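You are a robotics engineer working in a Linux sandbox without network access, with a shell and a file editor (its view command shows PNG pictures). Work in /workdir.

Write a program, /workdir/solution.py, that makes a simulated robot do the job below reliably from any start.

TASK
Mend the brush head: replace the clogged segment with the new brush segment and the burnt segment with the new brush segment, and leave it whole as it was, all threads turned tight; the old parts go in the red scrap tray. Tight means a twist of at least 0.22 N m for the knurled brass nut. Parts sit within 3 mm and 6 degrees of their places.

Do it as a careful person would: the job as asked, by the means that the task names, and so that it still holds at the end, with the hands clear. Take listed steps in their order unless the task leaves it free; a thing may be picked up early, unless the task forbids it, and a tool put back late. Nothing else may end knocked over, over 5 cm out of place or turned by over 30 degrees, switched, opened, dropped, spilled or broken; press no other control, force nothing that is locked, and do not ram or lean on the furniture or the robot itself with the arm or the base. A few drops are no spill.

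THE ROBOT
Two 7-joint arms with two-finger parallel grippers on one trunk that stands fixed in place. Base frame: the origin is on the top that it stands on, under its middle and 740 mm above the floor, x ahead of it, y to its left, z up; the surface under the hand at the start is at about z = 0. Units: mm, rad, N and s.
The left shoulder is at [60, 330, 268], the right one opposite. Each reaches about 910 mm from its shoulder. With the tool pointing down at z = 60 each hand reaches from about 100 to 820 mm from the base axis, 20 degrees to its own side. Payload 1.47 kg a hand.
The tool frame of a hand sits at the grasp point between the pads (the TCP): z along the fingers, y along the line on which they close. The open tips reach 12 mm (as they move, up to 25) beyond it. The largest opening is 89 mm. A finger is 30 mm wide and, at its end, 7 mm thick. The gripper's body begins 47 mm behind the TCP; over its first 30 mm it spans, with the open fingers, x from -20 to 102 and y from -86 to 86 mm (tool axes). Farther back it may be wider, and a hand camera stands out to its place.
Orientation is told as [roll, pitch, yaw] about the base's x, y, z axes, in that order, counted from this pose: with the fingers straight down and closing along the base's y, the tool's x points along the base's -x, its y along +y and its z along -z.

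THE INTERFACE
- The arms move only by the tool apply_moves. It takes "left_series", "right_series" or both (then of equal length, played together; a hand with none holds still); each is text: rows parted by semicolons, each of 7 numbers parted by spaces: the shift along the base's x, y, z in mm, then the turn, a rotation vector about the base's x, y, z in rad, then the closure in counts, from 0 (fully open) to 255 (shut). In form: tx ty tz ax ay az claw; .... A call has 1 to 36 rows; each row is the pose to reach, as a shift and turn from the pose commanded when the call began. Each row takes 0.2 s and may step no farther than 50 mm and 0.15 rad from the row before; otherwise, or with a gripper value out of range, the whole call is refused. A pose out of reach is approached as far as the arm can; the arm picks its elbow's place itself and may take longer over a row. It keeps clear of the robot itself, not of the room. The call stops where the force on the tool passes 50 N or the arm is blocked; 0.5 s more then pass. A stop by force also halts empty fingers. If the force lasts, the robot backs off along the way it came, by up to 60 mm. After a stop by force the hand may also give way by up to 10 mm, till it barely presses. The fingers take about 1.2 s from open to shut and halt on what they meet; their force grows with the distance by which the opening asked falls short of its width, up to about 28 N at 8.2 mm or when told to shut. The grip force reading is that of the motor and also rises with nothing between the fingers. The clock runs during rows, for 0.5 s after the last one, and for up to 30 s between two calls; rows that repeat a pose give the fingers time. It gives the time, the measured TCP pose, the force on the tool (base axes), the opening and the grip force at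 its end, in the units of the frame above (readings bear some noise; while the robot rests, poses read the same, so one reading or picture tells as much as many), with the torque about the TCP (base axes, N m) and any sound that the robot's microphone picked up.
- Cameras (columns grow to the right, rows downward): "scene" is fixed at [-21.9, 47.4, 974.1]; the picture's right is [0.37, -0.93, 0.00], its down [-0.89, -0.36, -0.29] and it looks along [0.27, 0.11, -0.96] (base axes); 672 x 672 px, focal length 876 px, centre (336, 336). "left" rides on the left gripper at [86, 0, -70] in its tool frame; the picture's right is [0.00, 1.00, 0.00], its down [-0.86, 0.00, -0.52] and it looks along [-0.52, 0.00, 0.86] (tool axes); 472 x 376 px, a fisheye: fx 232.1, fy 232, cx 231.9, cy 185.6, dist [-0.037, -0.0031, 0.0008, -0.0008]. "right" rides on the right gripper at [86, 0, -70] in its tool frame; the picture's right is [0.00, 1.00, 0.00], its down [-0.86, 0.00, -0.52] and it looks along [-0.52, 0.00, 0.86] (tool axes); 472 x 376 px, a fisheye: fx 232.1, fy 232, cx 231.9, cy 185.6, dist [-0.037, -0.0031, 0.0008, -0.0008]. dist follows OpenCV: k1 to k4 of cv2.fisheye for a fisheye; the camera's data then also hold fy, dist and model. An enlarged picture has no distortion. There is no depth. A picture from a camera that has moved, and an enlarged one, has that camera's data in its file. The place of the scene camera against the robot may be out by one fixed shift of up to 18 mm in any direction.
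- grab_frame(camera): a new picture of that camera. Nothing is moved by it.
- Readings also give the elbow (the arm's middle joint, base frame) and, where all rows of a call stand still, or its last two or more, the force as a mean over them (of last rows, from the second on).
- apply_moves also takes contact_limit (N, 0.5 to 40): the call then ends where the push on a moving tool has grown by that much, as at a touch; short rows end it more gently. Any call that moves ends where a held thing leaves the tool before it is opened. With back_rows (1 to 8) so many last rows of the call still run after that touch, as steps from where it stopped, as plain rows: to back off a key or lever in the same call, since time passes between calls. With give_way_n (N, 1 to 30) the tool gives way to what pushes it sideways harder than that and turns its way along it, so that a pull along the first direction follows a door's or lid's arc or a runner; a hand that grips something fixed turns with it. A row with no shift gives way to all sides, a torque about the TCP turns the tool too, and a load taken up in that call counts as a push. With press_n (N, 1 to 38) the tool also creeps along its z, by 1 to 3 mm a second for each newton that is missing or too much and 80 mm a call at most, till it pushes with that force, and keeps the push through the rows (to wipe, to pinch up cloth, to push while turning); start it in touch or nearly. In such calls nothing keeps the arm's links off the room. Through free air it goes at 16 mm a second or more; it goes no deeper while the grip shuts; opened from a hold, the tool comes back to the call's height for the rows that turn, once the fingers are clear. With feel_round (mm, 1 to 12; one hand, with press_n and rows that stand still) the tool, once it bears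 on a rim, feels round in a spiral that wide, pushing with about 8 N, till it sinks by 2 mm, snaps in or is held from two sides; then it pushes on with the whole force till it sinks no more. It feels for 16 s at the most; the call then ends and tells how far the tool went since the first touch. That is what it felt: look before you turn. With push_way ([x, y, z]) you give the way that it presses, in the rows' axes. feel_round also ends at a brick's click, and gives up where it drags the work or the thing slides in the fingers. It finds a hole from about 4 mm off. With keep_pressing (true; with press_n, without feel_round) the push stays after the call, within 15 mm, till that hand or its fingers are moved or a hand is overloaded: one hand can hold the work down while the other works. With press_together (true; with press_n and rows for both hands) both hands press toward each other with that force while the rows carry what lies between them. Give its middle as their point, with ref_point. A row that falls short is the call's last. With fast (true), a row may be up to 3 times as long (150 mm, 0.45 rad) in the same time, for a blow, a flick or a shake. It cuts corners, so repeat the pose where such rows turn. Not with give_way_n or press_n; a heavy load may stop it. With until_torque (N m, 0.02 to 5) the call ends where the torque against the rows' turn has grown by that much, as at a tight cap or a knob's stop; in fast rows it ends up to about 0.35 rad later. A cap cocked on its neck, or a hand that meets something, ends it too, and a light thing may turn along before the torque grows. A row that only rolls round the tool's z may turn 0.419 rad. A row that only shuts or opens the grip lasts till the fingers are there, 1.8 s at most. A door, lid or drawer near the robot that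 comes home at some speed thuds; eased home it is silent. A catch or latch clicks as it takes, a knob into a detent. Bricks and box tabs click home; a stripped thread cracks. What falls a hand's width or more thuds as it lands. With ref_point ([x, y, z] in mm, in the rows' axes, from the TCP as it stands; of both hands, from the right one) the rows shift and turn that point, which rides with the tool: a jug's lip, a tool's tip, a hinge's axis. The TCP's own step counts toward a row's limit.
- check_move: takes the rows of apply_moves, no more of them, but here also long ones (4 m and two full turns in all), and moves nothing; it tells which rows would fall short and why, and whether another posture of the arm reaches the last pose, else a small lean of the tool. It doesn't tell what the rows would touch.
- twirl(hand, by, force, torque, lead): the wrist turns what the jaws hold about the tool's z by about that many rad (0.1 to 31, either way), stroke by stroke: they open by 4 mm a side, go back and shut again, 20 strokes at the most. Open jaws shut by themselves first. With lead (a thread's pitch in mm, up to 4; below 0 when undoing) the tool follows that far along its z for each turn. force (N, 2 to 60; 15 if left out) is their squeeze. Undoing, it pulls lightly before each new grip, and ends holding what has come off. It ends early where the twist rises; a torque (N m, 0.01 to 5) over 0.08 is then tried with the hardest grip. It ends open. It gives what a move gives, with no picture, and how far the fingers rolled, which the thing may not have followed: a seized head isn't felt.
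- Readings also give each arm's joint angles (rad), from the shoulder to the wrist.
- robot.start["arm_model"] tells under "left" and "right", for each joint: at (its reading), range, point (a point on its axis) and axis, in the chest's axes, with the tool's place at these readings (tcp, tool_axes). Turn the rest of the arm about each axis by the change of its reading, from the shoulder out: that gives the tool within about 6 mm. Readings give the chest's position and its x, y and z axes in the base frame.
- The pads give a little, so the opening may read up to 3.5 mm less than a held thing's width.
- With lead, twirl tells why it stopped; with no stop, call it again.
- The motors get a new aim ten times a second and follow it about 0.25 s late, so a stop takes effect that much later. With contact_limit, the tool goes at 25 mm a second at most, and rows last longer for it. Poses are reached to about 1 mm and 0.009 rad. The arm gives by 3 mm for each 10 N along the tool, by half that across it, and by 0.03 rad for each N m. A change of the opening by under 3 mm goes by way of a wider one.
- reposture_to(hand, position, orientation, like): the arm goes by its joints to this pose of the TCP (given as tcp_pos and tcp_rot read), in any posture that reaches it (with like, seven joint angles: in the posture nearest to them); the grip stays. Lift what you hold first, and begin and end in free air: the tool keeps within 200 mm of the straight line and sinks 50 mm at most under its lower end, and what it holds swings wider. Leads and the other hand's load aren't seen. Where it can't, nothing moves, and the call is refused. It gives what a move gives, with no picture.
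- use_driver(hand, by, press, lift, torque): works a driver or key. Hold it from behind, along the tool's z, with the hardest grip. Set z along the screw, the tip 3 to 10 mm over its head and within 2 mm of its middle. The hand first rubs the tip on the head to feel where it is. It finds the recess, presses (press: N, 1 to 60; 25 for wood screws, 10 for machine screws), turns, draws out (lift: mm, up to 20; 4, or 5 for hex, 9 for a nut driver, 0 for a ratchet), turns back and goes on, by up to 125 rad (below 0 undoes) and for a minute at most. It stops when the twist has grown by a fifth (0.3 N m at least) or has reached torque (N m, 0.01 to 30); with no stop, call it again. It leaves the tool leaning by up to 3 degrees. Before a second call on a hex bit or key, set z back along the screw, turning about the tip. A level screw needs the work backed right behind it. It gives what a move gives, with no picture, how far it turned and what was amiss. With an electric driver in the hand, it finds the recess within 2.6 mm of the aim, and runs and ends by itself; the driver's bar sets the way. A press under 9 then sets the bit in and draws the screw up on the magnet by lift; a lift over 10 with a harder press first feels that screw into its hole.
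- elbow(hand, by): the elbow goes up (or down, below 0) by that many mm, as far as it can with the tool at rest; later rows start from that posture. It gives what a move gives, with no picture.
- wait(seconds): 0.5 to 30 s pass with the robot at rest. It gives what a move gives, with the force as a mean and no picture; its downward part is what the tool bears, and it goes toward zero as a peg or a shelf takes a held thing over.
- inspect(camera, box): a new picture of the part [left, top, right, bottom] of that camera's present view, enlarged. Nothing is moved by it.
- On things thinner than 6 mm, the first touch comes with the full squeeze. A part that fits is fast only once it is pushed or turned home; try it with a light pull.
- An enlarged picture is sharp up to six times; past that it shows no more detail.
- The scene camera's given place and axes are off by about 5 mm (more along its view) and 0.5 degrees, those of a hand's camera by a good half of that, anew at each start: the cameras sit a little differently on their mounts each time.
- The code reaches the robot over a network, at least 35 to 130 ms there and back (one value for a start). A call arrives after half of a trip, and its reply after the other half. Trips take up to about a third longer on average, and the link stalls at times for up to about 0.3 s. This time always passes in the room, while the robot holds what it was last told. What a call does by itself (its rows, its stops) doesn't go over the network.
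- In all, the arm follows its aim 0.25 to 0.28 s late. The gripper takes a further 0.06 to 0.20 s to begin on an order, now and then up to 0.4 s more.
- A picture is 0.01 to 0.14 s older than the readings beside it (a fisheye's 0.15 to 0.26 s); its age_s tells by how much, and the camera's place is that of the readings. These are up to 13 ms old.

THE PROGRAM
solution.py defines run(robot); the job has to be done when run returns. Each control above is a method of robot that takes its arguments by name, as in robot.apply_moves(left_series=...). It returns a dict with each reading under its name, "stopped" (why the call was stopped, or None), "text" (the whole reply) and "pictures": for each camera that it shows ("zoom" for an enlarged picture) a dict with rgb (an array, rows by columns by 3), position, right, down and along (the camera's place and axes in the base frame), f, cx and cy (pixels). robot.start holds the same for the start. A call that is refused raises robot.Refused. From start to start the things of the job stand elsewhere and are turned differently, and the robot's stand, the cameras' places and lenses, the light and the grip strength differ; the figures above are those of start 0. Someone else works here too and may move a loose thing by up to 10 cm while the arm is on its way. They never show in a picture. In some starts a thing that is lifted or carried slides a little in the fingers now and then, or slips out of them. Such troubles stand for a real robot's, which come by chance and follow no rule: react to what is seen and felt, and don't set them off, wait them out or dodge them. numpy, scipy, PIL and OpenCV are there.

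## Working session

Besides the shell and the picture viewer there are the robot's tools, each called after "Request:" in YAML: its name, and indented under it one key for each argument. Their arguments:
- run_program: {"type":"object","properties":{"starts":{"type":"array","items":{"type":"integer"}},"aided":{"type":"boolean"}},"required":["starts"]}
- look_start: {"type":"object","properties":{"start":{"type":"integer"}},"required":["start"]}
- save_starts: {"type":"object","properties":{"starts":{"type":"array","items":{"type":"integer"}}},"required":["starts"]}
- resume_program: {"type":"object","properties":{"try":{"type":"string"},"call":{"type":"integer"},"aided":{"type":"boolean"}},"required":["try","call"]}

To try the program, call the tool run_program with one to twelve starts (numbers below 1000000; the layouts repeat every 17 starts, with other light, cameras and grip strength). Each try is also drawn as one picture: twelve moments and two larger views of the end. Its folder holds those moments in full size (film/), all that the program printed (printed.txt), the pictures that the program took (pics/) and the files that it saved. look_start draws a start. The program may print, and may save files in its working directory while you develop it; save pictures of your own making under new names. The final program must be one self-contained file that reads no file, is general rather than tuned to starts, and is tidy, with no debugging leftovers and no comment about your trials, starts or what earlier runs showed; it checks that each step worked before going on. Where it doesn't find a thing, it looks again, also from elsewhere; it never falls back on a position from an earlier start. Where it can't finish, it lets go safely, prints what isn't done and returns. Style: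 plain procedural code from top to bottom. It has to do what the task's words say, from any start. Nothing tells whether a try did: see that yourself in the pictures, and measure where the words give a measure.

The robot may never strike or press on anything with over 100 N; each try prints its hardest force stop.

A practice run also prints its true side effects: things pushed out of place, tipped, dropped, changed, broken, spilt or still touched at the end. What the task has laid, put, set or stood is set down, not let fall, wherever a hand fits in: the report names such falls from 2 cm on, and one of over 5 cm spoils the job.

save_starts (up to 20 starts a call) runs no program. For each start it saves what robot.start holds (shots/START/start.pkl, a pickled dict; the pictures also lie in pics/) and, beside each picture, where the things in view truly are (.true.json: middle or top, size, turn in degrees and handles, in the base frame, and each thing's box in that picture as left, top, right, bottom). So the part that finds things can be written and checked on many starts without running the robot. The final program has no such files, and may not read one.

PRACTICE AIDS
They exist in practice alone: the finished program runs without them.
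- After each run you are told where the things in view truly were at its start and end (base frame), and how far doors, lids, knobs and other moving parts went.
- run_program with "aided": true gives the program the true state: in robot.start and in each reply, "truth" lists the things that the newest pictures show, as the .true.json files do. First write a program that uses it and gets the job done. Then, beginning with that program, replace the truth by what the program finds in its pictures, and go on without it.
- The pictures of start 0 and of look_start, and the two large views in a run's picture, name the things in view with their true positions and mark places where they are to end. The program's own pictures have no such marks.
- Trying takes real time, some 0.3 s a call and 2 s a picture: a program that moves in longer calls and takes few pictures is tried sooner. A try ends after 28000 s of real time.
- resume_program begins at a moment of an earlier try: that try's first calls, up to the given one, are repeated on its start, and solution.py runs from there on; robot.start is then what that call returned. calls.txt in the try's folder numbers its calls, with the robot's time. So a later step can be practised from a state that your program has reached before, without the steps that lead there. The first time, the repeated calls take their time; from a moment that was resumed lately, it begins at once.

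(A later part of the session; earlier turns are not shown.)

```bash
cd /workdir; cat dev/vision.py
```

```text
# ---------------------------------------------------------------- pictures
COLOURS = ("mat", "red", "orange", "brass", "blue", "grey", "dark")


def ramp(values, low, high):
    return np.clip((values - low) / (high - low), 0.0, 1.0)


def colour_maps(rgb):
    """How much each pixel looks like each material (0 to 1), and plain shades to find edges in."""
    r, g, b = np.moveaxis(rgb.astype(np.float32), 2, 0)
    smooth = cv2.GaussianBlur(rgb.astype(np.float32), (0, 0), 1.0)
    hue, _, value = np.moveaxis(cv2.cvtColor(smooth, cv2.COLOR_RGB2HSV), 2, 0)
    hue = (hue + 60) % 360 - 60
    strength = (value - smooth.min(axis=2)) / (value + 12)

    def band(low, high, least):
        return ramp(hue, low - 3, low + 3) * ramp(-hue, -high - 3, -high + 3) * ramp(strength, least - 0.06, least + 0.06)

    level = np.percentile(value, 75)
    maps = {"mat": band(70, 160, 0.11) * ramp(value, 0.2 * level, 0.32 * level), "red": band(-20, 7, 0.33),
            "orange": band(9, 31, 0.4), "brass": band(31, 58, 0.36), "blue": band(205, 250, 0.33)}
    maps["grey"] = np.clip(1 - sum(maps.values()), 0, 1)
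    maps["dark"] = maps["grey"] * ramp(-value, -1.0 * level, -0.75 * level)
    maps.update(value=value, brightness=np.sqrt(b + g) / 10, darkness=-np.sqrt(r + g + b) / 12,
                blueness=(b - r) / (b + r + 30), redness=2 * (r - g) / (r + g + 30))
    return maps


def paint(image, picture, solid, value):
    cv2.fillConvexPoly(image, cv2.convexHull(project(picture, solid).astype(np.int32)), float(value))


def prepared(picture, hand=None, load=()):
    """The picture with its colour maps; what a hand's own fingers and their load hide counts as unseen."""
    picture = {**picture, "hand": hand, "maps": colour_maps(picture["rgb"])}
    seen = np.ones(picture["rgb"].shape[:2], np.float32)
    if hand:
        pose = np.r_[state["reply"][f"{hand}_tcp_pos"], state["reply"][f"{hand}_tcp_rot"]]
        picture["tool"] = turn_of(pose[3:])
        for solid in [*finger_solids(state["reply"][f"{hand}_opening"]), *load]:
            paint(seen, picture, placed(solid, pose), 0)
    for colour in COLOURS:
        picture["maps"][colour] *= seen
    picture["maps"]["seen"] = seen
    return picture


def photo(camera=None):
    camera, part = camera or state["hand"], state["held"]
    picture = state["robot"].grab_frame(camera=camera)["pictures"][camera]
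    load = [placed(solid, pose_of(np.linalg.inv(part["grip"]))) for solid, _ in part["pieces"]] if part else []
    return prepared(picture, None if camera == "scene" else camera, load)


def close_up(point, radius):
    """An enlarged picture by the hand at work that shows about `radius` mm round the point."""
    hand = state["hand"]
    lens = {**state["robot"].start["pictures"][hand], "hand": None}
    then = np.r_[state["robot"].start[f"{hand}_tcp_pos"], state["robot"].start[f"{hand}_tcp_rot"]]
    point = (frame(then) @ np.linalg.inv(frame(measured())) @ np.r_[point[:3], 1])[:3]
    half = int(np.clip(lens["f"] * np.arctan(radius / np.linalg.norm(point - lens["position"])), 45, 130))
    size = np.array(lens["rgb"].shape[1::-1])
    x, y = np.clip(project(lens, point), half, size - half).astype(int).tolist()
    reply = state["robot"].inspect(camera=hand, box=[x - half, y - half, x + half, y + half])
    return prepared(reply["pictures"]["zoom"], hand)


def camera_of(picture, mount=None):
    """The camera's place and axes, corrected by how it really sits on the hand."""
    position, axes = picture["position"], np.array([picture[k] for k in ("right", "down", "along")])
    if picture["hand"] is None:
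        return position, axes
    mount = state["mount"][picture["hand"]] if mount is None else mount
    turn = Rotation.from_rotvec(picture["tool"] @ mount[3:]).as_matrix()
    return position + picture["tool"] @ mount[:3], axes @ turn.T


def project(picture, points, mount=None):
    position, axes = camera_of(picture, mount)
    local = (np.asarray(points, float) - position) @ axes.T
    side = np.maximum(np.hypot(local[..., 0], local[..., 1]), 1e-9)
    angle = np.arctan2(side, local[..., 2])
    if picture.get("model") == "fisheye":
        radius = angle * (1 + sum(k * angle ** (2 * n + 2) for n, k in enumerate(picture["dist"])))
    else:
        radius = np.tan(np.minimum(angle, 1.45))
    focal = np.array([picture["f"], picture.get("fy", picture["f"])])
    pixels = local[..., :2] * (radius / side)[..., None] * focal + [picture["cx"], picture["cy"]]
    return np.where(angle[..., None] < 1.4, pixels, -1e4)


def sample(image, pixels):
    pixels = np.asarray(pixels, np.float32) - 0.5
    return cv2.remap(image, pixels[..., 0], pixels[..., 1], cv2.INTER_LINEAR, borderValue=0)


def edges_of(picture, solid, shade, colour, pose, reach, mount=None):
    """Look for a convex solid's outline within reach (mm) of where the pose puts it.

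    Returns the solid's points on the outline, the pixels found, the normals and the weights."""
    corners = project(picture, placed(solid, pose), mount)
    hull = cv2.convexHull(corners.astype(np.float32), returnPoints=False).ravel()
    loop = np.r_[hull, hull[0]]
    length = np.r_[0, np.cumsum(np.linalg.norm(np.diff(corners[loop], axis=0), axis=1))]
    stations = np.linspace(0, length[-1], 100, endpoint=False) + length[-1] / 200
    side = np.searchsorted(length, stations) - 1
    points = np.stack([np.interp(stations, length, solid[loop, k]) for k in range(3)], axis=1)
    pixels = project(picture, placed(points, pose), mount)
    along = corners[loop[side + 1]] - corners[loop[side]]
    along /= np.linalg.norm(along, axis=1, keepdims=True)
    normals = along[:, ::-1] * [1, -1]
    normals *= np.sign(np.sum(normals * (pixels - corners[hull].mean(axis=0))))
    reach *= picture["f"] / np.linalg.norm(pose[:3] - picture["position"])
    offsets = np.arange(-reach - 2, reach + 2.01, 0.25)
    lines = pixels[:, None] + offsets[:, None] * normals[:, None]
    profile = sum(sample(picture["maps"][shade], lines + k * along[:, None]) for k in (-1.5, 0, 1.5)) / 3
    fall = -gaussian_filter1d(profile, 3.5, axis=1, order=1, mode="nearest")
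    best = np.argmax(fall * np.exp(-0.5 * (offsets / reach) ** 2), axis=1)
    rows = np.arange(len(best))
    for _ in range(3):
        best = np.clip(best, 1, len(offsets) - 2)
        best = best + np.sign(fall[rows, best + 1] - fall[rows, best - 1]).astype(int) * (
            np.maximum(fall[rows, best + 1], fall[rows, best - 1]) > fall[rows, best])
    size = np.array(picture["rgb"].shape[1::-1])
    inside = np.all((lines > 2) & (lines < size - 2), axis=(1, 2)) & (np.abs(offsets[best]) < reach + 1)
    weights = ramp(fall[rows, best], 0.002, 0.012) * inside * sample(picture["maps"]["seen"], lines).min(axis=1)
    pixels = pixels + offsets[best, None] * normals
    return points, pixels, normals, weights * sample(picture["maps"][colour], (pixels - 3.5 * normals)[None])[0]


def fit_edges(pictures, model, pose, free, reaches, mount=None):
    """Refine the free ones of the pose's six numbers (and the mount, if given) on the model's outlines.

    The model lists (solid, shade, colour). Returns the pose, the mount and the share of edges that agree."""
    def unpack(x):
        moved = np.array(pose, float)
        moved[free] = x[:len(free)]
        return moved, (None if mount is None else x[len(free):])

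    def misses(x, found):
        moved, sitting = unpack(x)
        return np.concatenate([weights * np.sum((project(picture, placed(points, moved), sitting) - pixels) * normals, axis=1)
                               for picture, points, pixels, normals, weights in found])

    def cost(x, found, scale):
        prior = [] if mount is None else x[len(free):] / [3, 3, 3, 0.005, 0.005, 0.005]
        return np.r_[scale * np.arctan(misses(x, found) / scale), prior]

    x = np.r_[np.array(pose, float)[free], [] if mount is None else mount]
    for reach in reaches:
        moved, sitting = unpack(x)
        found = [(picture, *edges_of(picture, *piece, moved, reach, sitting)) for picture in pictures for piece in model]
        x = least_squares(cost, x, args=(found, max(0.8, reach)), x_scale="jac", max_nfev=12).x
    weights = np.concatenate([item[4] for item in found])
    agree = np.mean((np.abs(misses(x, found)) < weights) & (weights > 0.2))
    return *unpack(x), agree


def plan_view(picture, centre, z, half, step=1.0):
    """For a square of the level plane at height z (rows along y), where each point lies in the picture."""
    ticks = np.arange(-half, half + step / 2, step)
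    x, y = np.meshgrid(centre[0] + ticks, centre[1] + ticks)
    return np.dstack([x, y]), project(picture, np.dstack([x, y, np.full_like(x, z)]))


def disc_mean(image, radius):
    ticks = np.arange(-int(radius), int(radius) + 1)
    kernel = (np.hypot(*np.meshgrid(ticks, ticks)) <= radius).astype(np.float32)
    return cv2.filter2D(image, -1, kernel / kernel.sum(), borderType=cv2.BORDER_CONSTANT)


def peaks(score, grid, least, apart):
    """The best places of a score, best first, each at least `apart` mm from the others."""
    found, score = [], score.copy()
    while score.max() > least and len(found) < 12:
        near = np.linalg.norm(grid - grid.reshape(-1, 2)[score.argmax()], axis=2) < apart
        found.append(grid[near & (score > 0.9 * score.max())].mean(axis=0))
        score[near] = 0
    return found


def blobs(picture, colour, radius, z, centre, reach):
    """Places within reach of the centre where a patch of this colour and radius has mat or tray round it."""
    step = 3.0
    grid, pixels = plan_view(picture, centre, z, reach + radius + 40, step)
    shade = sample(picture["maps"][colour], pixels)
    ground = sample(picture["maps"]["mat"] + picture["maps"]["red"] * (colour != "red"), pixels)
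    inner, outer = disc_mean(shade, 0.8 * radius / step), disc_mean(shade, (radius + 40) / step)
    score = (inner - outer) * (inner > 0.5) * (disc_mean(ground, (radius + 40) / step) > 0.12)
    return peaks(score * (np.abs(grid - centre[:2]).max(axis=2) < reach), grid, 0.25, 2 * radius)


def match(picture, pieces, xy, turns, slack=16):
    """The resting pose near xy whose outline and colours fit the picture best, and how well (1 at best).

    Also returns, for each of the turns, its score followed by its best pose."""
    corners = np.concatenate([solid for solid, _ in pieces])
    eye = camera_of(picture)[0]
    z = 0.5 * corners[:, 2].max()
    size = int(np.linalg.norm(corners - [0, 0, z], axis=1).max() * 1.5) + 6
    _, pixels = plan_view(picture, xy, z, size + slack)
    view = {name: sample(picture["maps"][name], pixels) for name in (*COLOURS, "seen")}
    evidence = {colour: 1.3 * view[colour] - 0.3 * view["seen"] - 0.7 * view["mat"] for _, colour in pieces}
    best, fits = (-np.inf,), []
    for turn in turns:
        turned = placed(corners, np.r_[0, 0, 0, turn])
        middle = (turned.min(axis=0) + turned.max(axis=0))[:2] / 2
        pose = np.r_[xy - middle, -turned[:, 2].min() if any(turn[:2]) else 0.0, turn]
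        masks = {colour: np.zeros((2 * size + 1,) * 2, np.float32) for colour in evidence}
        for solid, colour in sorted(pieces, key=lambda piece: placed(piece[0], pose)[:, 2].mean()):
            rays = placed(solid, pose) - eye
            flat = eye[:2] + rays[:, :2] * (z - eye[2]) / rays[:, 2:] - xy + size
            hull = cv2.convexHull(np.round(flat * 16).astype(np.int32))
            for name, mask in masks.items():
                cv2.fillConvexPoly(mask, hull, float(name == colour), shift=4)
        score = sum(cv2.matchTemplate(evidence[name], mask, cv2.TM_CCORR) for name, mask in masks.items())
        _, top, _, (x, y) = cv2.minMaxLoc(score)
        pose[:2] += [x - slack, y - slack]
        fits.append([top, *pose])
        if top > best[0]:
            best = (top, pose, sum(masks.values()), x, y)
    top, pose, body, x, y = best
    halo = cv2.dilate(body, np.ones((13, 13))) > cv2.dilate(body, np.ones((5, 5)))
    spill = view[pieces[0][1]][y:y + len(body), x:x + len(body)][halo].mean()
    return pose, top / body.sum() - spill, np.array(fits)
```

```bash
cd /workdir; cat dev/find.py
```

```text
# ---------------------------------------------------------------- finding things
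YAWS = np.arange(48) * np.pi / 24
ATTITUDES = [(0, 0), (np.pi / 2, 0), (-np.pi / 2, 0), (0, 1.56), (0, -1.83), (np.pi, 0)]


def find_head(pictures):
    """The middle of the blue disc that has orange bristles round it, or None."""
    best, place = 0.25, None
    for picture in pictures:
        grid, low = plan_view(picture, (300, 0), 58, 600, 4.0)
        _, high = plan_view(picture, (300, 0), 85, 600, 4.0)
        blue, orange = sample(picture["maps"]["blue"], low), sample(picture["maps"]["orange"], high)
        score = (disc_mean(blue, 48 / 4) - disc_mean(blue, 110 / 4)) * (disc_mean(orange, 88 / 4) > 0.08)
        if score.max() > best:
            best, place = score.max(), peaks(score, grid, 0.25, 100)[0]
    return place


def bristle_tops(picture, name, yaws):
    """The mean of a colour map over the bristles' tops at these places round the head."""
    patch = np.array([[POCKET_RADIUS + x, y, BRISTLE_TOP - 3] for x in range(-10, 11, 4) for y in range(-10, 11, 4)])
    return np.array([sample(picture["maps"][name], project(picture, placed(patch, at(state["head"], 0, yaw)))[None]).mean()
                     for yaw in yaws])


def name_segments(pictures):
    """Find how the head is turned; returns what each pocket holds (clogged bristles are grey, burnt ones black)."""
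    yaws = np.arange(120) * np.pi / 60
    orange = sum(bristle_tops(picture, "orange", yaws) for picture in pictures)
    state["head"][5] = np.angle(np.sum(orange * np.exp(6j * yaws))) / 6
    yaws = state["head"][5] + np.arange(6) * np.pi / 3
    orange, value = (np.mean([bristle_tops(picture, name, yaws) for picture in pictures], axis=0)
                     for name in ("orange", "value"))
    worn = sorted(np.flatnonzero(orange < 0.3), key=lambda index: value[index])
    if len(worn) != 2:
        raise Trouble(f"{len(worn)} worn segments were seen on the head instead of two")
    names = dict(zip(worn, ("burnt segment", "clogged segment")))
    return [names.get(index, "good segment") for index in range(6)]


def find_tray(picture, near, reach):
    """The tray's pose, or None."""
    turns = [(0, 0, yaw) for yaw in np.arange(60) * np.pi / 60]
    for xy in blobs(picture, "red", 60, 25, near, reach)[:3]:
        pose, quality, _ = match(picture, [(TRAY, "red")], xy, turns, 40)
        if quality > 0.33:
            return pose
    return None


def sightings(part, picture, reach):
    """Places near the part's last one that could be it, nearest first; not the head and not another part."""
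    colour, eye = part["pieces"][0][1], picture["position"]
    radius, z = (part["radius"], 0.7 * part["top"]) if part["round"] else (17, 32)
    taken = [other["pose"] for other in state["parts"] if other is not part and other["place"] in ("bench", "tray")
             and (other["pieces"][0][1] == colour or colour == "grey" and not other["round"])]
    places = []
    for xy in blobs(picture, colour, radius, z, part["pose"], reach):
        over = xy + (eye[:2] - xy) * (BRISTLE_TOP - z) / (eye[2] - z)
        if gap(xy, state["head"]) > 95 and gap(over, state["head"]) > 88 and all(gap(xy, pose) > 28 for pose in taken):
            places.append(xy)
    return sorted(places, key=lambda xy: gap(xy, part["pose"]))


def outline_of(part):
    solid, colour = part["pieces"][0]
    return [(solid, part["edge"], colour)]


def turns_of(part):
    """The ways in which a loose part may lie."""
    if part["round"]:
        return [(0, 0, 0)] + [(np.pi / 2, 0, yaw) for yaw in YAWS[:24] if part["fallen"] and part["radius"] < 20]
    return [(*attitude, yaw) for attitude in (ATTITUDES if part["fallen"] else ATTITUDES[:1]) for yaw in YAWS]


def locate(part, picture, reach):
    """Find a loose part in the picture within reach of its last place, and note its pose."""
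    disc = state["clamp"][-1]
    for xy in sightings(part, picture, reach)[:4]:
        pose, quality, fits = match(picture, part["pieces"], xy, turns_of(part))
        if quality > 0.45:
            stayed = gap(middle_of(part, pose), middle_of(part, part["pose"])) < 13
            part["scores"] = fits[:, 0] + stayed * part["scores"]
            pose = fits[part["scores"].argmax(), 1:]
            if part is not disc and disc["place"] == "bench" and gap(pose, disc["pose"]) < disc["radius"]:
                pose[2] += DISC[:, 2].max()
            if part["round"]:
                pose, _, _ = fit_edges([picture], outline_of(part), pose, [0, 1], (4, 2, 1))
            elif part["worn"] and not any(pose[3:5]):
                # All of one colour, it hardly shows toe from heel, so it keeps the way round that it had.
                pose[5] = part["pose"][5] + wrap(2 * (pose[5] - part["pose"][5])) / 2
            part["pose"] = pose
            return True
    return False


def strange(part, picture):
    """Where the picture shows the part's colour on the head, although the head without it has another there."""
    colour = "dark" if part["worn"] else part["pieces"][0][1]
    alike = ("grey", "dark") if colour in ("grey", "dark") else (colour,)
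    solids = [(placed(solid, other["pose"]), shade) for other in state["parts"] if other["place"] == "head"
              for solid, shade in other["pieces"]] + [(placed(STUD, state["head"]), "grey")]
    expected = np.ones_like(picture["maps"]["seen"])
    paint(expected, picture, placed(PLATTER, state["head"]), colour == "grey")
    for solid, shade in sorted(solids, key=lambda piece: piece[0][:, 2].max()):
        paint(expected, picture, solid, shade in alike)
    return picture["maps"][colour] * (1 - cv2.dilate(expected, np.ones((5, 5))))


def ringed(picture, pixels):
    """For each place of a plan view in mm steps, how much of a washer's two edges shows round it."""
    down, across = np.gradient(cv2.GaussianBlur(sample(picture["maps"]["brightness"], pixels), (0, 0), 0.7))
    field = (across + 1j * down) ** 2 / (across ** 2 + down ** 2 + 0.015 ** 2)
    offset = np.arange(-16, 17) + 1j * np.arange(-16, 17)[:, None]
    weight = sum(np.exp(-((np.abs(offset) - radius) / 0.7) ** 2) for radius in (6.5, 14))
    kernel = weight / weight.sum() * np.exp(2j * np.angle(offset))
    return cv2.filter2D(field.real, -1, kernel.real) + cv2.filter2D(field.imag, -1, kernel.imag)


def find_on_head(part, pictures):
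    """The middle of a part that lies on the head, from where pictures from three sides agree on it; or None."""
    views, radius = [strange(part, picture) for picture in pictures], 0.9 * part["radius"] if part["round"] else 16
    points, scores = [], []
    for z in np.arange(PLATTER_TOP + 3, BRISTLE_TOP + min(part["radius"], 25), 2.0):
        planes = [plan_view(picture, state["head"], z, 135) for picture in pictures]
        shades = np.sort([sample(view, pixels) for view, (_, pixels) in zip(views, planes)], axis=0)
        score = disc_mean(0.3 * shades[0] + 0.7 * shades[1], radius)
        if part["name"] == "washer":
            rings = np.sort([ringed(picture, plan_view(picture, state["head"], z + 4, 135)[1]) for picture in pictures], axis=0)
            score = np.maximum(score, 0.75 * (rings[1] + rings[2]))
        near = np.linalg.norm(planes[0][0] - state["head"][:2], axis=2) < PLATTER_RADIUS
        scores.append(score[near])
        points.append(np.c_[planes[0][0][near], np.full(near.sum(), z)])
    points, scores = np.concatenate(points), np.concatenate(scores)
    best = (scores > 0.93 * scores.max()) & (np.linalg.norm(points - points[scores.argmax()], axis=1) < 40)
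    return points[best].mean(axis=0) if scores.max() > 0.4 else None
```

```bash
cd /workdir; cat dev/plan.py
```

```text
# ---------------------------------------------------------------- room to work in
MAP_HALF, MAP_STEP = 560.0, 4.0
# Points of the hand, and how far each has to stay from the other arm's axis.
HAND_OUTLINE = np.array([[0, 86, 47], [0, -86, 47], [-102, 0, 47], [0, 0, 47], [0, 0, 270]])
ARM_MARGINS = np.array([52, 52, 52, 123, 123])


def cells(points):
    return (points[..., :2] - state["map_centre"] + MAP_HALF) / MAP_STEP


def map_bench(pictures):
    """Note for each place how far it is from the edge of the bare mat; the things of the job count as mat."""
    state["map_centre"] = state["head"][:2].copy()
    mat = np.max([sample(picture["maps"]["mat"], plan_view(picture, state["head"], 0, MAP_HALF, MAP_STEP)[1])
                  for picture in pictures], axis=0)
    shapes = [placed(ring(125, 0), state["head"]), placed(brick(-108, 108, -88, 88, 0), state["tray"])]
    shapes += [placed(ring(140, 0), at(shoulder, 0)) for shoulder in SHOULDER.values()]
    shapes += [placed(ring(48, 0), part["pose"]) for part in state["parts"] if part["place"] == "bench"]
    for shape in shapes:
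        cv2.fillConvexPoly(mat, cv2.convexHull(np.round(cells(shape)).astype(np.int32)), 1.0)
    bare = cv2.medianBlur(mat, 3) > 0.4
    state["margin"] = MAP_STEP * (distance_transform_edt(bare) - distance_transform_edt(~bare))


def prism(solid, pose, is_round):
    """An upright prism round the solid: its middle and yaw, its radius or half length and width, and its top."""
    corners = placed(solid, np.r_[0, 0, 0, pose[3:5], 0])
    low, high = corners.min(axis=0), corners.max(axis=0)
    middle = placed((low + high) / 2, at(pose, 0, pose[5]))
    return at(middle, 0, pose[5]), (high - low)[:1 if is_round else 2] / 2, pose[2] + high[2]


def obstacles(ignore=None):
    """What stands on the bench, as prisms."""
    walls = [brick(-85, 85, y, y + 8, TRAY_TOP) for y in (-65, 57)] + [brick(x, x + 8, -65, 65, TRAY_TOP) for x in (-85, 77)]
    return ([prism(solid, state["head"], True) for solid in (PLATTER, STUD)]
            + [prism(solid, state["tray"], False) for solid in walls]
            + [prism(solid, part["pose"], part["round"] and upright(part)) for part in state["parts"]
               if part is not ignore and part["place"] != "hand" for solid, _ in part["pieces"]])


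def room(points, things):
    """Each point's distance from the nearest thing. What is not mat counts as a steep hill, as the leaflet is one."""
    x, y = np.clip(np.round(cells(points)).astype(int), 0, len(state["margin"]) - 1).T
    distance = 0.8 * (state["margin"][y, x] + points[:, 2] / 1.4)
    for middle, size, top in things:
        offset = points[:, :2] - middle[:2]
        if len(size) == 1:
            side = np.linalg.norm(offset, axis=1) - size[0]
        else:
            side = np.max(np.abs(offset @ np.c_[unit(middle[5]), unit(middle[5] + np.pi / 2)]) - size, axis=1)
        distance = np.minimum(distance, np.maximum(side, points[:, 2] - top))
    return distance


def clearance(pose, opening, things):
    return room(placed(hand_points(opening), pose), things).min()


def low_approaches(pose, opening, things, part):
    """Beside the other arm the wrist only fits low down, so the hand comes to a part aslant from farther out."""
    other, low, routes = OTHER[state["hand"]], at_height(pose, pose[2] + 60), []
    if part and part["place"] != "hand" and span(pose, other) < 230:
        points = np.r_[placed(hand_points(opening), pose), placed(corners_of(part), part["pose"])] - pose[:3]
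        for turn in (0, -0.6, 0.6, -1.2, 1.2):
            stage = np.r_[pose[:2] + 110 * unit(bearing(pose, other) + turn), TRAVEL_HEIGHT, pose[3:]]
            if all(room(points + between[:3], things).min() > 4 for between in np.linspace(stage, low, 12)):
                routes.append([stage, low])
    return routes[:2]


def go_over(pose, low_routes=()):
    """Go to the spot over the pose, straight or by way of the head, if the arm can go on to the pose from there."""
    hover = at_height(pose, max(pose[2], TRAVEL_HEIGHT))
    middle = [np.r_[state["head"][:2], max(aim()[2], hover[2]), end[3:]] for end in (aim(), hover)]
    for route in ([hover], [*middle, hover], *low_routes):
        if reachable([*route, pose]):
            for waypoint in route:
                move(waypoint)
            state["way_out"] = [] if route[-1] is hover else route
            return True
    return False


def go_to_best(options, opening, part=None):
    """Of the options (cost, pose, what for), go over the cheapest that has room and is in reach; returns it."""
    things, ranked = obstacles(part), []
    for cost, pose, purpose in options:
        free, turn = clearance(pose, opening, things), abs(wrist(pose))
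        if free > -3 and NEAR_REACH < span(pose) < FAR_REACH:
            cost += 6 * np.exp(-free / 2.5) + 1.5 * (turn > WRIST_RANGE) + 0.05 * (turn + abs(wrist(pose) - wrist(aim())))
            beside_arm = [span(point, OTHER[state["hand"]]) for point in placed(HAND_OUTLINE, pose)]
            ranked.append((cost + 0.6 * max(0, *(ARM_MARGINS - beside_arm)), pose, purpose))
    rise()
    for _ in range(min(len(ranked), 24)):
        _, pose, purpose = min(ranked, key=lambda option: option[0])
        if go_over(pose, low_approaches(pose, opening, things, part)):
            return pose, purpose
        # What is much like a pose out of reach is tried later.
        ranked = [(cost + 1.5 * (gap(other, pose) < 40 and np.abs(wrap(other[3:] - pose[3:])).max() < 0.1), other, what)
                  for cost, other, what in ranked if other is not pose]
    return None, None


def go_over_head(pose):
    rise()
    if not go_over(pose):
        raise OutOfReach("the hand cannot reach its place on the head")


def go_to_view(xy, z, turn=0.0):
    """Bring the camera to where it looks down on xy; `turn` asks for a view from another side."""
    options = [(back / 100 + abs(wrap(yaw - aim()[5] - turn)), at(xy[:2] - back * unit(yaw), z, yaw), None)
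               for back in (0, 70, 140) for yaw in aim()[5] + np.arange(8) * np.pi / 4]
    return go_to_best(options, FULL_OPENING)[0] is not None


def free_spots(part, hands):
    """Bare places on the mat for the part, in easy reach of these hands, near the head; as (cost, place)."""
    ticks = np.arange(-400, 401, 8.0)
    grid = np.dstack(np.meshgrid(ticks, ticks)).reshape(-1, 2) + state["head"][:2]
    free = room(np.c_[grid, np.zeros(len(grid))], [*obstacles(part), (state["tray"], [85, 65], TRAY_TOP)])
    score = 1000 - np.linalg.norm(grid - state["head"][:2], axis=1)
    score -= 6 * np.maximum(0, part["radius"] + 48 - free) + 1000 * (free < part["radius"] + 14)
    for hand, shoulder in SHOULDER.items():
        reach = np.linalg.norm(grid - shoulder, axis=1)
        score -= 3 * (np.maximum(0, 280 - reach) + (hand in hands) * np.maximum(0, reach - 600))
    spots = []
    while score.max() > 0 and len(spots) < 8:
        spots.append((-score.max() / 100, grid[score.argmax()]))
        score[np.linalg.norm(grid - spots[-1][1], axis=1) < 50] = 0
    return spots
```

```bash
cd /workdir; cat dev/job.py
```

```text
# ---------------------------------------------------------------- picking up and setting down
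SLANT, PLAY = 0.95, 13


def plain_grip(part, yaw=0.0):
    """The hand's frame in the part's frame when it holds it from straight above."""
    return frame(at((0, 0), part["hold"], yaw))


def in_order(part):
    return upright(part) and part["place"] != "astray"


def grips(part):
    """Ways to hold a part, as (cost, grip); a segment is best held with the camera on its toe's side."""
    if part["place"] == "astray":
        return [(up / 8, frame(at((0, 0), 0.56 * part["top"] + 25 + up, yaw))) for yaw in YAWS[::4] for up in (0, 8, 16, 24)]
    if upright(part) and part["round"]:
        return [(0.0, plain_grip(part, yaw)) for yaw in YAWS[::4]]
    if upright(part):
        ways = product(np.arange(4) * np.pi / 2, (0, -0.12, -0.25, 0.15, 0.3), (0, -8, 8, -15, 15), (0, 7, 14))
        return [(2.0 * any((side, lean, shift)) + 4 * abs(lean) + 0.06 * abs(shift) + 0.007 * higher ** 2,
                 frame(at(shift * unit(side), part["hold"] - 12 + higher, side, lean)) @ frame(at((0, 0), 12)))
                for side, lean, shift, higher in ways]
    # A fallen part is taken from straight above, or aslant from its top's side to be turned upright.
    axes, middle = turn_of(part["pose"][3:]).T, middle_of(part, part["pose"])
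    z, options = max(29.0, middle[2] + 12) if axes[2, 2] > -0.7 else middle[2] + 22, []
    for x, y, _ in [way * axis for axis in axes[:2] if abs(axis[2]) < 0.3 for way in (1, -1)]:
        yaw = np.arctan2(y, x) - np.pi / 2
        options.append((5.0, at(middle, z, yaw)))
        if not part["worn"] and (part["round"] or axes[2, :2] @ unit(yaw) > -0.5):
            options.append((0.0, at(middle[:2] + 16 * unit(yaw), z, yaw, SLANT)))
    return [(cost, np.linalg.inv(frame(part["pose"])) @ frame(pose)) for cost, pose in options]


def holding_at(part, pose, grip=None):
    """Where the hand is when the part in it is at the pose."""
    return pose_of(frame(pose) @ (part["grip"] if grip is None else grip))


def resting(part, xy, z, yaw):
    """The held part's pose when it is set down on a level surface."""
    return pose_of(frame(at(xy, z, yaw)) @ part["rest"])


def close_on(part, grip):
    """Shut the fingers; True if the part is between them. Notes which way up it will be set down."""
    jaws(0)
    part["scores"] = 0.0
    if abs(reading("opening") - part["width"]) > (4 if in_order(part) else 22):
        jaws(max(reading("opening"), part["width"]) + PLAY)
        return False
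    rest = np.eye(4)
    if not upright(part):
        rest = frame(at((0, 0), 0, 0, SLANT - np.pi / 2 if aim()[4] > SLANT / 2 else 0.0)) @ np.linalg.inv(grip)
        corners = placed(corners_of(part), pose_of(rest))
        rest[:3, 3] -= [*corners[:, :2].mean(axis=0), corners[:, 2].min()]
    part.update(grip=grip, rest=rest, place="hand", pinch=float(reading("opening")), spoilt=[])
    state["held"] = part
    return True


def let_go(part, place, pose):
    state["held"] = None
    part.update(place=place, pose=at(pose, pose[2]) if part["round"] else pose.copy(), known=True)
    part["fallen"] = not np.allclose(part["rest"], np.eye(4))
    jaws(part["pinch"] + PLAY)
    rise()


def search(part):
    """Look for a loose part round its last place: close by first, then from higher up and from other sides."""
    rise()
    jaws(FULL_OPENING)
    for z, turn in ((170, 0.0), (260, np.pi), (380, np.pi / 2), (380, np.pi)):
        if go_to_view(part["pose"], z, turn):
            if z < 200 and locate(part, close_up(np.r_[part["pose"][:2], 25], 130), 120):
                return True
            if locate(part, photo(), 1.3 * z) and go_to_view(part["pose"], 170):
                if locate(part, close_up(np.r_[part["pose"][:2], 25], 110), 50):
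                    return True
    return False


def go_to_grip(part):
    """Go over the part and open the jaws as far as there is room; returns the grip, or None if there is none."""
    least, options = part["width"] + (30 if part["place"] == "astray" and not part["round"] else 7 if in_order(part) else 18), []
    for cost, grip in grips(part):
        cost += sum(1.5 * (abs(grip[:3, 1] @ bad[:3, 1]) > 0.9) + 1.5 * np.allclose(grip, bad) for bad in part["spoilt"])
        options.append((cost, holding_at(part, part["pose"], grip), grip))
    pose, grip = go_to_best(options, least, part)
    if pose is not None:
        jaws(least + np.clip(2 * clearance(pose, least, obstacles(part)), 0, 6))
    return grip


def take(part, grip):
    """Go straight down round the part and shut the fingers; True if it is between them."""
    goal = holding_at(part, part["pose"], grip)
    if feel(goal[2] + 0.5, 5.0, 8) and measured()[2] > goal[2] + 3:
        return False
    settle(goal, 0.6)
    return close_on(part, grip)


def pick_from_bench(part, hand):
    """Take a loose part, with this hand if it can, else with the other; it is seen anew just before the grip."""
    hands = [hand, OTHER[hand], hand]
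    for _ in range(10):
        if state["hand"] != hands[0]:
            take_turn(hands[0])
        part["known"] = part["known"] or search(part)
        grip = go_to_grip(part) if part["known"] else None
        if grip is None:
            hands.pop(0)
            if hands:
                continue
            break
        move_z(90)
        planned = holding_at(part, part["pose"], grip)
        part["known"] = locate(part, close_up(part["pose"][:3] + [0, 0, part["top"] / 2], 85), 70)
        goal = holding_at(part, part["pose"], grip)
        if part["known"] and gap(goal, planned) < 10 and np.abs(wrap(goal[3:] - planned[3:])).max() < 0.3:
            move(at_height(goal, 90))
            if take(part, grip):
                return
            part["spoilt"].append(grip)
            part["known"] = False
    raise Trouble(f"the {part['name']} could not be found and picked up")


def pick_from_head(part):
    for _ in range(3):
        grip = go_to_grip(part)
        if grip is None:
            raise OutOfReach(f"the hand cannot get at the {part['name']}")
        move_z(BRISTLE_TOP + 30)
        if take(part, grip):
            return
        part["spoilt"].append(grip)
    raise Dropped(f"the {part['name']} could not be gripped in its seat")


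def comes_free():
    """Pull lightly at what is in the jaws."""
    z = aim()[2]
    if feel(z + 5, 6.0) or measured()[2] < z + 2.7:
        move_z(z)
        return False
    return True


def pick_astray(part):
    """Take a part that lies anyhow on the head; the fingers go down round its middle as far as they get."""
    grip, spoilt = go_to_grip(part), part["spoilt"]
    if grip is None:
        raise Trouble(f"the hand cannot get at the {part['name']}")
    if feel(middle_of(part, part["pose"])[2] + 13, 4.0, 36):
        play([aim() + [0, 0, 1.5, 0, 0, 0]])
    if not close_on(part, np.linalg.inv(frame(part["pose"])) @ frame(measured())) or not comes_free():
        part["spoilt"] = [*spoilt, grip]
        raise Dropped(f"the {part['name']} did not come off the head")


def lower(part, pose, place):
    """Set the held part down gently at the pose; False if it meets something on the way."""
    goal = holding_at(part, pose)
    move_z(goal[2] + 68)
    feel(goal[2] - 25, 4.0, 41)
    if measured()[2] > goal[2] + 16:
        rise()
        return False
    let_go(part, place, pose)
    return True


def lay_aside(part, next_hand):
    """Set the held part on a free spot, turned so that next_hand can take it with the plain grip."""
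    spots, things = free_spots(part, (state["hand"], next_hand)), obstacles(part)
    _, next_grip = min(grips({**part, "pose": pose_of(part["rest"])}), key=lambda option: option[0])
    for _ in range(3):
        options = []
        for cost, xy in spots:
            for yaw in YAWS[::4]:
                pose = resting(part, xy, 0, yaw)
                again = holding_at(part, pose, next_grip)
                awkward = max(0, abs(wrist(again, next_hand)) - 1.8) + max(0, 6 - clearance(again, 50, things))
                options.append((cost + 3 * awkward * (not part["round"]), holding_at(part, pose), pose))
        _, pose = go_to_best(options, part["width"] + PLAY, part)
        if pose is None:
            break
        if lower(part, pose, "bench"):
            return True
        spots = [(cost, xy) for cost, xy in spots if gap(xy, pose) > 90]
    raise Trouble(f"no free spot was found for the {part['name']}")


def follow_tray():
    """Look at the tray again and note where it and what lies in it are now; True if it has stayed put."""
    before = state["tray"]
    pose = find_tray(photo(), before, 220)
    for turn in (0.0, np.pi):
        if pose is None and go_to_view(before, 380, turn):
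            pose = find_tray(photo(), before, 300)
    if pose is None:
        raise Trouble("the scrap tray was not found again")
    pose[5] = before[5] + wrap(2 * (pose[5] - before[5])) / 2
    state["tray"] = pose
    for part in state["parts"]:
        if part["place"] == "tray":
            part["pose"] = pose_of(frame(pose) @ np.linalg.inv(frame(before)) @ frame(part["pose"]))
    return gap(pose, before) < 12 and abs(pose[5] - before[5]) < 0.15


def over_red(picture, pose):
    """Whether the picture shows the tray rather than the mat round this place."""
    pixels = project(picture, placed(ring(32, TRAY_FLOOR), at(pose, 0)))[None]
    red, mat = (sample(picture["maps"][colour], pixels).mean() for colour in ("red", "mat"))
    return red > 0.25 and mat < 0.1


def scrap(part):
    """Set the held part in the tray; if this hand cannot reach there, lay it aside for the other."""
    for _ in range(4):
        options = []
        for x, y, yaw in [(x, y, k * np.pi / 2) for x in (-36, 36) for y in (-12, 0, 12) for k in range(4)]:
            local = frame(resting(part, (x, y) + 6 * unit(yaw), TRAY_FLOOR, yaw))
            pose = pose_of(frame(state["tray"]) @ local)
            crowded = sum(max(0, 58 - gap(pose, other["pose"])) for other in state["parts"] if other["place"] == "tray")
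            options.append((abs(y) / 20 + crowded, holding_at(part, pose), local))
        _, local = go_to_best(options, part["width"] + PLAY, part)
        if local is None:
            return lay_aside(part, OTHER[state["hand"]])
        if follow_tray() and aim()[2] < 300:
            pose = pose_of(frame(state["tray"]) @ local)
            move(at_height(holding_at(part, pose), TRAVEL_HEIGHT))
            if lower(part, pose, "tray"):
                picture = photo()
                if not locate(part, picture, 40) or not over_red(picture, part["pose"]):
                    part.update(place="bench", known=False)
                return True
    raise Trouble(f"the {part['name']} could not be set in the tray")


# ---------------------------------------------------------------- work on the head
def seat_segment(part):
    """Set the held segment in its pocket; False if it had to be laid aside for a new grip."""
    pocket = part["seat"]
    if state["hand"] == state["main"] and np.allclose(part["grip"][:2], np.eye(4)[:2]):
        # It first stands with its toe on the platter: that tells how high it sits in the fingers, a picture the rest.
        rest = at(pocket[:2] - 8 * unit(pocket[5]), PLATTER_TOP, pocket[5])
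        go_over_head(holding_at(part, rest))
        for _ in range(3):
            move(holding_at(part, rest) + [0, 0, 18, 0, 0, 0])
            feel(holding_at(part, rest)[2] - 5, 3.0)
            touch = measured()
            picture = close_up(rest[:3] - [*20 * unit(pocket[5]), 0], 40)
            foot, _, agree = fit_edges([picture], [(FOOT, "darkness", "dark")], rest, [0, 1], (8, 4, 2, 1))
            if agree < 0.15 or touch[2] > holding_at(part, rest)[2] + 14:
                break
            goal = at(touch[:2] + pocket[:2] - foot[:2], touch[2] + 3, pocket[5])
            move_z(goal[2])
            move(goal)
            settle(goal, 0.4)
            feel(touch[2] - 10, 8.0)
            if measured()[2] > touch[2] - 4.5:
                feel_round()
                feel(touch[2] - 10, 8.0)
            if measured()[2] < touch[2] - 4.5:
                let_go(part, "head", pocket)
                return True
            move_z(touch[2] + 18)
    lay_aside(part, state["main"])
    return False


def centre_over_stud(part, z, angle):
    """Hold the round part over the stud, by where a picture shows it in the fingers; returns the hand's pose for z."""
    pose = at(state["head"], z, with_wrist(state["head"], 0, angle)[5] - pose_of(part["grip"])[5])
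    go_over_head(holding_at(part, pose))
    height = BRISTLE_TOP + 12 + part["hold"]
    move_z(height)
    if part["name"] != "washer":
        guess = pose_of(frame(measured()) @ np.linalg.inv(part["grip"]))
        picture = close_up(guess, part["radius"] + 22)
        seen, _, agree = fit_edges([picture], outline_of(part), guess, [0, 1, 2], (7, 4, 2, 1))
        if agree > 0.3:
            part["grip"] = np.linalg.inv(frame(seen)) @ frame(measured())
    goal = holding_at(part, pose)
    move(at_height(goal, height))
    settle(at_height(goal, height), 0.4)
    return goal


def put_on_stud(part):
    """Slide the disc or the washer down the stud; False if it had to be laid aside for a new grip."""
    if state["hand"] == state["main"]:
        goal = centre_over_stud(part, part["home"], 0.0)
        for _ in range(4):
            feel(goal[2] - 4, 5.0)
            if measured()[2] < goal[2] + (9 if part["name"] == "washer" else 3.5):
                let_go(part, "head", part["seat"])
                return True
            feel_round()
    lay_aside(part, state["main"])
    return False


def roll(angle, step, **options):
    """Turn the hand about the stud, rising or sinking with the thread; positive undoes."""
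    start, count = aim(), int(abs(angle) / step) + 1
    change = np.array([0, 0, THREAD_PITCH / (2 * np.pi), 0, 0, 1]) * angle
    return play([start + change * (k + 1) / count for k in range(count)], **options)


def regrip_nut(nut, angle):
    """Open, wind the wrist to the angle and grip the nut on the stud again."""
    state["held"] = None
    jaws(nut["width"] + PLAY)
    goal = with_wrist(state["head"], nut["pose"][2] + nut["hold"], angle)
    play(path(aim(), goal, np.arange(1, 15) / 14))
    settle(goal, 1.0)
    if not close_on(nut, plain_grip(nut)):
        raise Trouble("the nut is not between the fingers")
    nut["place"] = "head"


def turn_nut(nut, angle, step, limit):
    """One stroke; returns why it stopped early, or None."""
    before = wrist(aim())
    stop = roll(angle, step, until_torque=limit)
    nut["pose"][2] += (wrist(aim()) - before) * THREAD_PITCH / (2 * np.pi)
    return stop


def undo_nut(nut):
    go_over_head(with_wrist(state["head"], nut["pose"][2] + nut["hold"], -WRIST_RANGE))
    jaws(nut["width"] + PLAY)
    move_z(BRISTLE_TOP + 30)
    if feel(nut["pose"][2] + nut["hold"], 6.0):
        raise Trouble("the fingers met something on their way down to the nut")
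    for _ in range(14):
        regrip_nut(nut, -WRIST_RANGE)
        turn_nut(nut, 2 * WRIST_RANGE, 0.38, 0.45)
        if nut["pose"][2] > STUD_TOP - 2 and comes_free():
            nut.update(place="hand", grip=plain_grip(nut))
            return
        nut["pose"][2] = min(nut["pose"][2], STUD_TOP + 1)
    raise Trouble("the nut does not come off")


def start_nut(nut):
    """Turn the held nut onto the thread's first turn; False if it had to be laid aside for a new grip."""
    if state["hand"] == state["main"]:
        for attempt in range(3):
            goal = centre_over_stud(nut, STUD_TOP, WRIST_RANGE)
            feel(goal[2] - 5, 4.0)
            if attempt or measured()[2] > goal[2] + 3:
                feel_round()
                feel(goal[2] - 5, 4.0)
            move_z(aim()[2] - 1)
            nut["pose"] = at(state["head"], STUD_TOP)
            turn_nut(nut, -2 * WRIST_RANGE, 0.25, 0.2)
            if not comes_free():
                state["held"], nut["place"] = None, "head"
                return True
    lay_aside(nut, state["main"])
    return False


def twist():
    """Turn on in small steps; the twist that the nut then takes, from the higher half of the readings."""
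    readings = []
    for _ in range(8):
        play([aim() - [0, 0, 0, 0, 0, 0.06]])
        readings.append(reading("wrist_torque")[2])
    return np.mean(sorted(readings)[4:])


def tighten_nut(nut):
    """Run the nut down until it bears, then turn on until the fingers slide round it; returns the twist."""
    twists = []
    for _ in range(20):
        regrip_nut(nut, WRIST_RANGE if not twists else 1.0)
        if twists:
            roll(-1.3, 0.07, until_torque=0.6)
        elif not turn_nut(nut, -2 * WRIST_RANGE, 0.3, 0.15):
            nut["pose"][2] = max(nut["pose"][2], nut["home"])
            continue
        twists = [*twists, twist()]
        if twists[-1] < 0.4 * TIGHT_TWIST:
            twists = []
        elif len(twists) > 1 and max(twists[1:]) > TIGHT_TWIST:
            let_go(nut, "head", nut["seat"])
            return max(twists)
    raise Trouble("the nut does not turn tight")


def look_at_head(angle=0.0, z=175):
    go_over_head(with_wrist(state["head"], z, angle))
    jaws(FULL_OPENING)
    return close_up(np.r_[state["head"][:2], 60], 125)


def measure_pockets():
    """With the disc off, the pockets' rims show exactly how the head is turned."""
    model = [(placed(POCKET, at(POCKET_RADIUS * unit(a), 0, a)), "darkness", "dark") for a in np.arange(6) * np.pi / 3]
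    for angle in (0.0, 1.5, -1.5):
        pose, _, agree = fit_edges([look_at_head(angle)], model, state["head"], [0, 1, 5], (4, 2, 1.5, 1))
        if agree > 0.2 and gap(pose, state["head"]) < 2:
            state["head"][5] = pose[5]
            return
    raise Trouble("the pockets' rims could not be made out")


def check_segments():
    yaws, orange = state["head"][5] + np.arange(6) * np.pi / 3, np.zeros(6)
    for angle in (0.0, 1.5, -1.5):
        orange = np.maximum(orange, bristle_tops(look_at_head(angle), "orange", yaws))
        if orange.min() > 0.4:
            return
    raise Trouble("not every pocket holds a good segment")


def check_seated(part):
    for angle in (wrist(aim()), 0.8, -0.8):
        seen, _, agree = fit_edges([look_at_head(angle)], outline_of(part), part["seat"], [2], (4, 2, 1))
        if agree > 0.3 and abs(seen[2] - part["home"]) < 2.5:
            return
    raise Trouble(f"the {part['name']} does not sit at its height")


# ---------------------------------------------------------------- the job
def go_after(part):
    """Let the fingers go from a part that has got away, and see whether it lies on the head."""
    state["held"] = None
    part.update(place="bench", known=False, fallen=True, pose=at(measured(), 0), scores=0.0)
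    pause(1.0)
    jaws(max(reading("opening"), part["width"] + PLAY))
    if gap(part["pose"], state["head"]) < 190:
        if state["hand"] != state["main"]:
            take_turn(state["main"])
        middle = find_on_head(part, [look_at_head(angle, 185) for angle in (2.1, 0.0, -2.1)])
        if middle is not None:
            pose = at(middle, middle[2] - 0.56 * part["top"])
            if part["seat"] is not None and gap(pose, part["seat"]) < 7 and pose[2] < part["home"] + 13:
                part.update(place="head", pose=at_height(part["seat"], STUD_TOP - 1 if part is state["clamp"][0] else part["home"]))
            else:
                part.update(place="astray", pose=pose)


def lies_on_disc(part):
    """Whether the nut or the washer lies between hub and segments, where no finger gets at it."""
    return (part["place"] == "astray" and state["clamp"][-1]["place"] == "head"
            and gap(part["pose"], state["head"]) < 58 and part["pose"][2] < 76)


def deliver(part, put, hand=None):
    """Pick the part up wherever it is and call put(part), until that tells of success; go after it if it slips."""
    for _ in range(10):
        try:
            if part["place"] in ("head", "astray") and state["hand"] != state["main"]:
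                take_turn(state["main"])
            if lies_on_disc(part):
                take_off_clamp()
                part.update(place="bench", pose=state["clamp"][-1]["pose"].copy())
                put = put_by
            if part["place"] == "astray":
                pick_astray(part)
                put_by(part)
                part.update(known=False, fallen=True)
            if part["place"] == "head":
                (undo_nut if part is state["clamp"][0] else pick_from_head)(part)
            elif part["place"] == "bench":
                pick_from_bench(part, hand or state["main"])
            if put(part):
                return
        except Dropped as trouble:
            print(f"Looking again, as {trouble}.")
            go_after(part)
        except OutOfReach as trouble:
            print(f"Taking up a new posture, as {trouble}.")
            if part["place"] != "hand":
                state["held"] = None
                jaws(max(reading("opening"), part["width"] + PLAY))
            take_turn(state["hand"])
    raise Trouble(f"the {part['name']} did not get to its place")


def put_by(part):
    return lay_aside(part, state["main"])


def take_off_clamp():
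    for part in state["clamp"]:
        if part["place"] == "head":
            deliver(part, put_by)


def put_back_clamp():
    """Disc, washer and nut go back in that order; those that have to come off again meanwhile go back anew."""
    for _ in range(10):
        part = [part for part in state["clamp"] if part["place"] != "head"][-1]
        deliver(part, start_nut if part is state["clamp"][0] else put_on_stud)
        if part["place"] == "head" and part is state["clamp"][0]:
            return
        if part["place"] == "head" and part is state["clamp"][-1]:
            check_seated(part)
    raise Trouble("disc, washer and nut did not all get back on the stud")


def throw_out(part, hand=None):
    """Get a worn segment off the head and, if that can be done now, into the tray."""
    try:
        deliver(part, scrap, hand)
    except Trouble as trouble:
        if part["place"] != "bench":
            raise
        print(f"Going on, although {trouble}.")


def find_bench():
    """Find the head roughly, and choose the hand that has all of it in easy reach."""
    place = find_head([prepared(picture, None if name == "scene" else name)
                       for name, picture in state["robot"].start["pictures"].items()])
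    for joint in (2.4, 1.2, -1.2):
        if place is None:
            for hand in SHOULDER:
                state["hand"] = hand
                climb(400)
                swing(bearing(measured()), 240, 540, MIRROR[hand] * joint)
            place = find_head([photo(camera) for camera in ("scene", "left", "right")])
    if place is None:
        raise Trouble("the brush head was not found")
    state["head"] = at(place, 0)
    state["main"] = min(SHOULDER, key=lambda hand: abs(span(place, hand) - 420) + 500 * (span(place, hand) < 275))


def survey():
    """Measure the head, and with it how the camera sits on the hand; find the tray, the spares and free room.

    Returns what the pockets hold, and the spare segments."""
    take_turn(state["main"])
    wide = [photo()]
    move(with_wrist(aim(), 420, np.pi / 2))
    wide.append(photo())
    place = find_head(wide)
    if place is None:
        raise Trouble("the brush head is not seen from above")
    state["head"] = at(place, 0)
    model = [(PLATTER, "brightness", "grey"), (DISC + [0, 0, 54], "blueness", "blue"), (NUT + [0, 0, 80], "redness", "brass")]
    state["head"], _, _ = fit_edges(wide, model[:1], state["head"], [0, 1], (16, 8, 4))
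    state["tray"] = None
    close = [look_at_head(angle, 165) for angle in (2.1, 0.0, -2.1)]
    state["head"], state["mount"][state["main"]], agree = fit_edges(close, model, state["head"], [0, 1], (10, 6, 3, 1.5, 1), np.zeros(6))
    if agree < 0.3:
        raise Trouble("the head's outline could not be made out")
    names = name_segments(wide)
    spares = []
    for side in (0.0, 0.45, -0.45, None):
        for picture in wide:
            if state["tray"] is None:
                state["tray"] = find_tray(picture, state["head"], 480)
            for xy in sightings({**KINDS["good segment"], "pose": state["head"]}, picture, 480):
                pose, quality, _ = match(picture, KINDS["good segment"]["pieces"], xy, [(0, 0, yaw) for yaw in YAWS])
                if quality > 0.35 and all(gap(pose, spare["pose"]) > 30 for spare in spares):
                    spares.append(new_part("good segment", pose, "bench"))
        if state["tray"] is not None and len(spares) >= 2:
            map_bench(wide)
            return names, spares
        if side is not None:
            climb(420)
            for angle in (-np.pi / 2, np.pi / 2):
                move(with_wrist(SHOULDER[state["hand"]] + 330 * unit(bearing(state["head"]) + side), 500, angle))
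                wide.append(photo())
    raise Trouble("the scrap tray was not found" if state["tray"] is None else "two spare segments were not found")


def mend(to_do):
    find_bench()
    names, spares = survey()
    segments = [new_part(name, pocket_pose(index), "head") for index, name in enumerate(names)]
    state["clamp"] = [new_part(name, at(state["head"], KINDS[name]["home"]), "head")
                      for name in ("brass nut", "washer", "clamp disc")]
    take_off_clamp()
    measure_pockets()
    for index, part in enumerate(segments):
        part.update(pose=pocket_pose(index), seat=pocket_pose(index))
    to_do.pop(0)

    worn = [segments[names.index(name)] for name in ("clogged segment", "burnt segment")]
    for part in worn:
        throw_out(part)
        spare = min((other for other in spares if other["place"] == "bench"), key=lambda other: gap(other["pose"], part["seat"]))
        spare["seat"], part["seat"] = part["seat"], None
        deliver(spare, seat_segment)
        to_do.pop(0)
    check_segments()

    put_back_clamp()
    print(f"The nut is tight, with a twist of {tighten_nut(state['clamp'][0]):.2f} N m.")
    check_seated(state["clamp"][0])
    to_do.pop(0)

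    for part in worn * 2:
        if part["place"] != "tray":
            throw_out(part, min(SHOULDER, key=lambda hand: abs(span(state["tray"], hand) - 430)))
    if any(part["place"] != "tray" for part in worn):
        raise Trouble("an old segment is not in the tray")
    to_do.pop(0)


def attempt(step, *arguments):
    try:
        step(*arguments)
    except (Trouble, state["robot"].Refused) as trouble:
        print(f"While standing back: {trouble}.")


def stand_back():
    """Set down whatever is still in the hand, and lift the hand clear."""
    part = state["held"]
    if part and part["place"] == "hand":
        attempt(lay_aside, part, state["hand"])
        if state["held"]:
            attempt(feel, part["hold"] - 5)
    state["held"] = None
    attempt(jaws, np.clip(reading("opening") + 12, 50, FULL_OPENING))
    attempt(climb, 300)


def run(robot):
    state.update(robot=robot, reply=robot.start, held=None, parts=[], aim={}, way_out=[],
                 claw={hand: 0 for hand in SHOULDER}, mount={hand: np.zeros(6) for hand in SHOULDER})
    for hand in SHOULDER:
        state["hand"] = hand
        set_aim(measured())
    to_do = ["take off nut, washer and clamp disc", "replace the clogged segment", "replace the burnt segment",
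             "put disc, washer and nut back and turn the nut tight", "put the old segments in the scrap tray"]
    try:
        mend(to_do)
    except (Trouble, robot.Refused) as trouble:
        print(f"Stopped: {trouble}. Not done: {'; '.join(to_do)}.")
    finally:
        stand_back()
```

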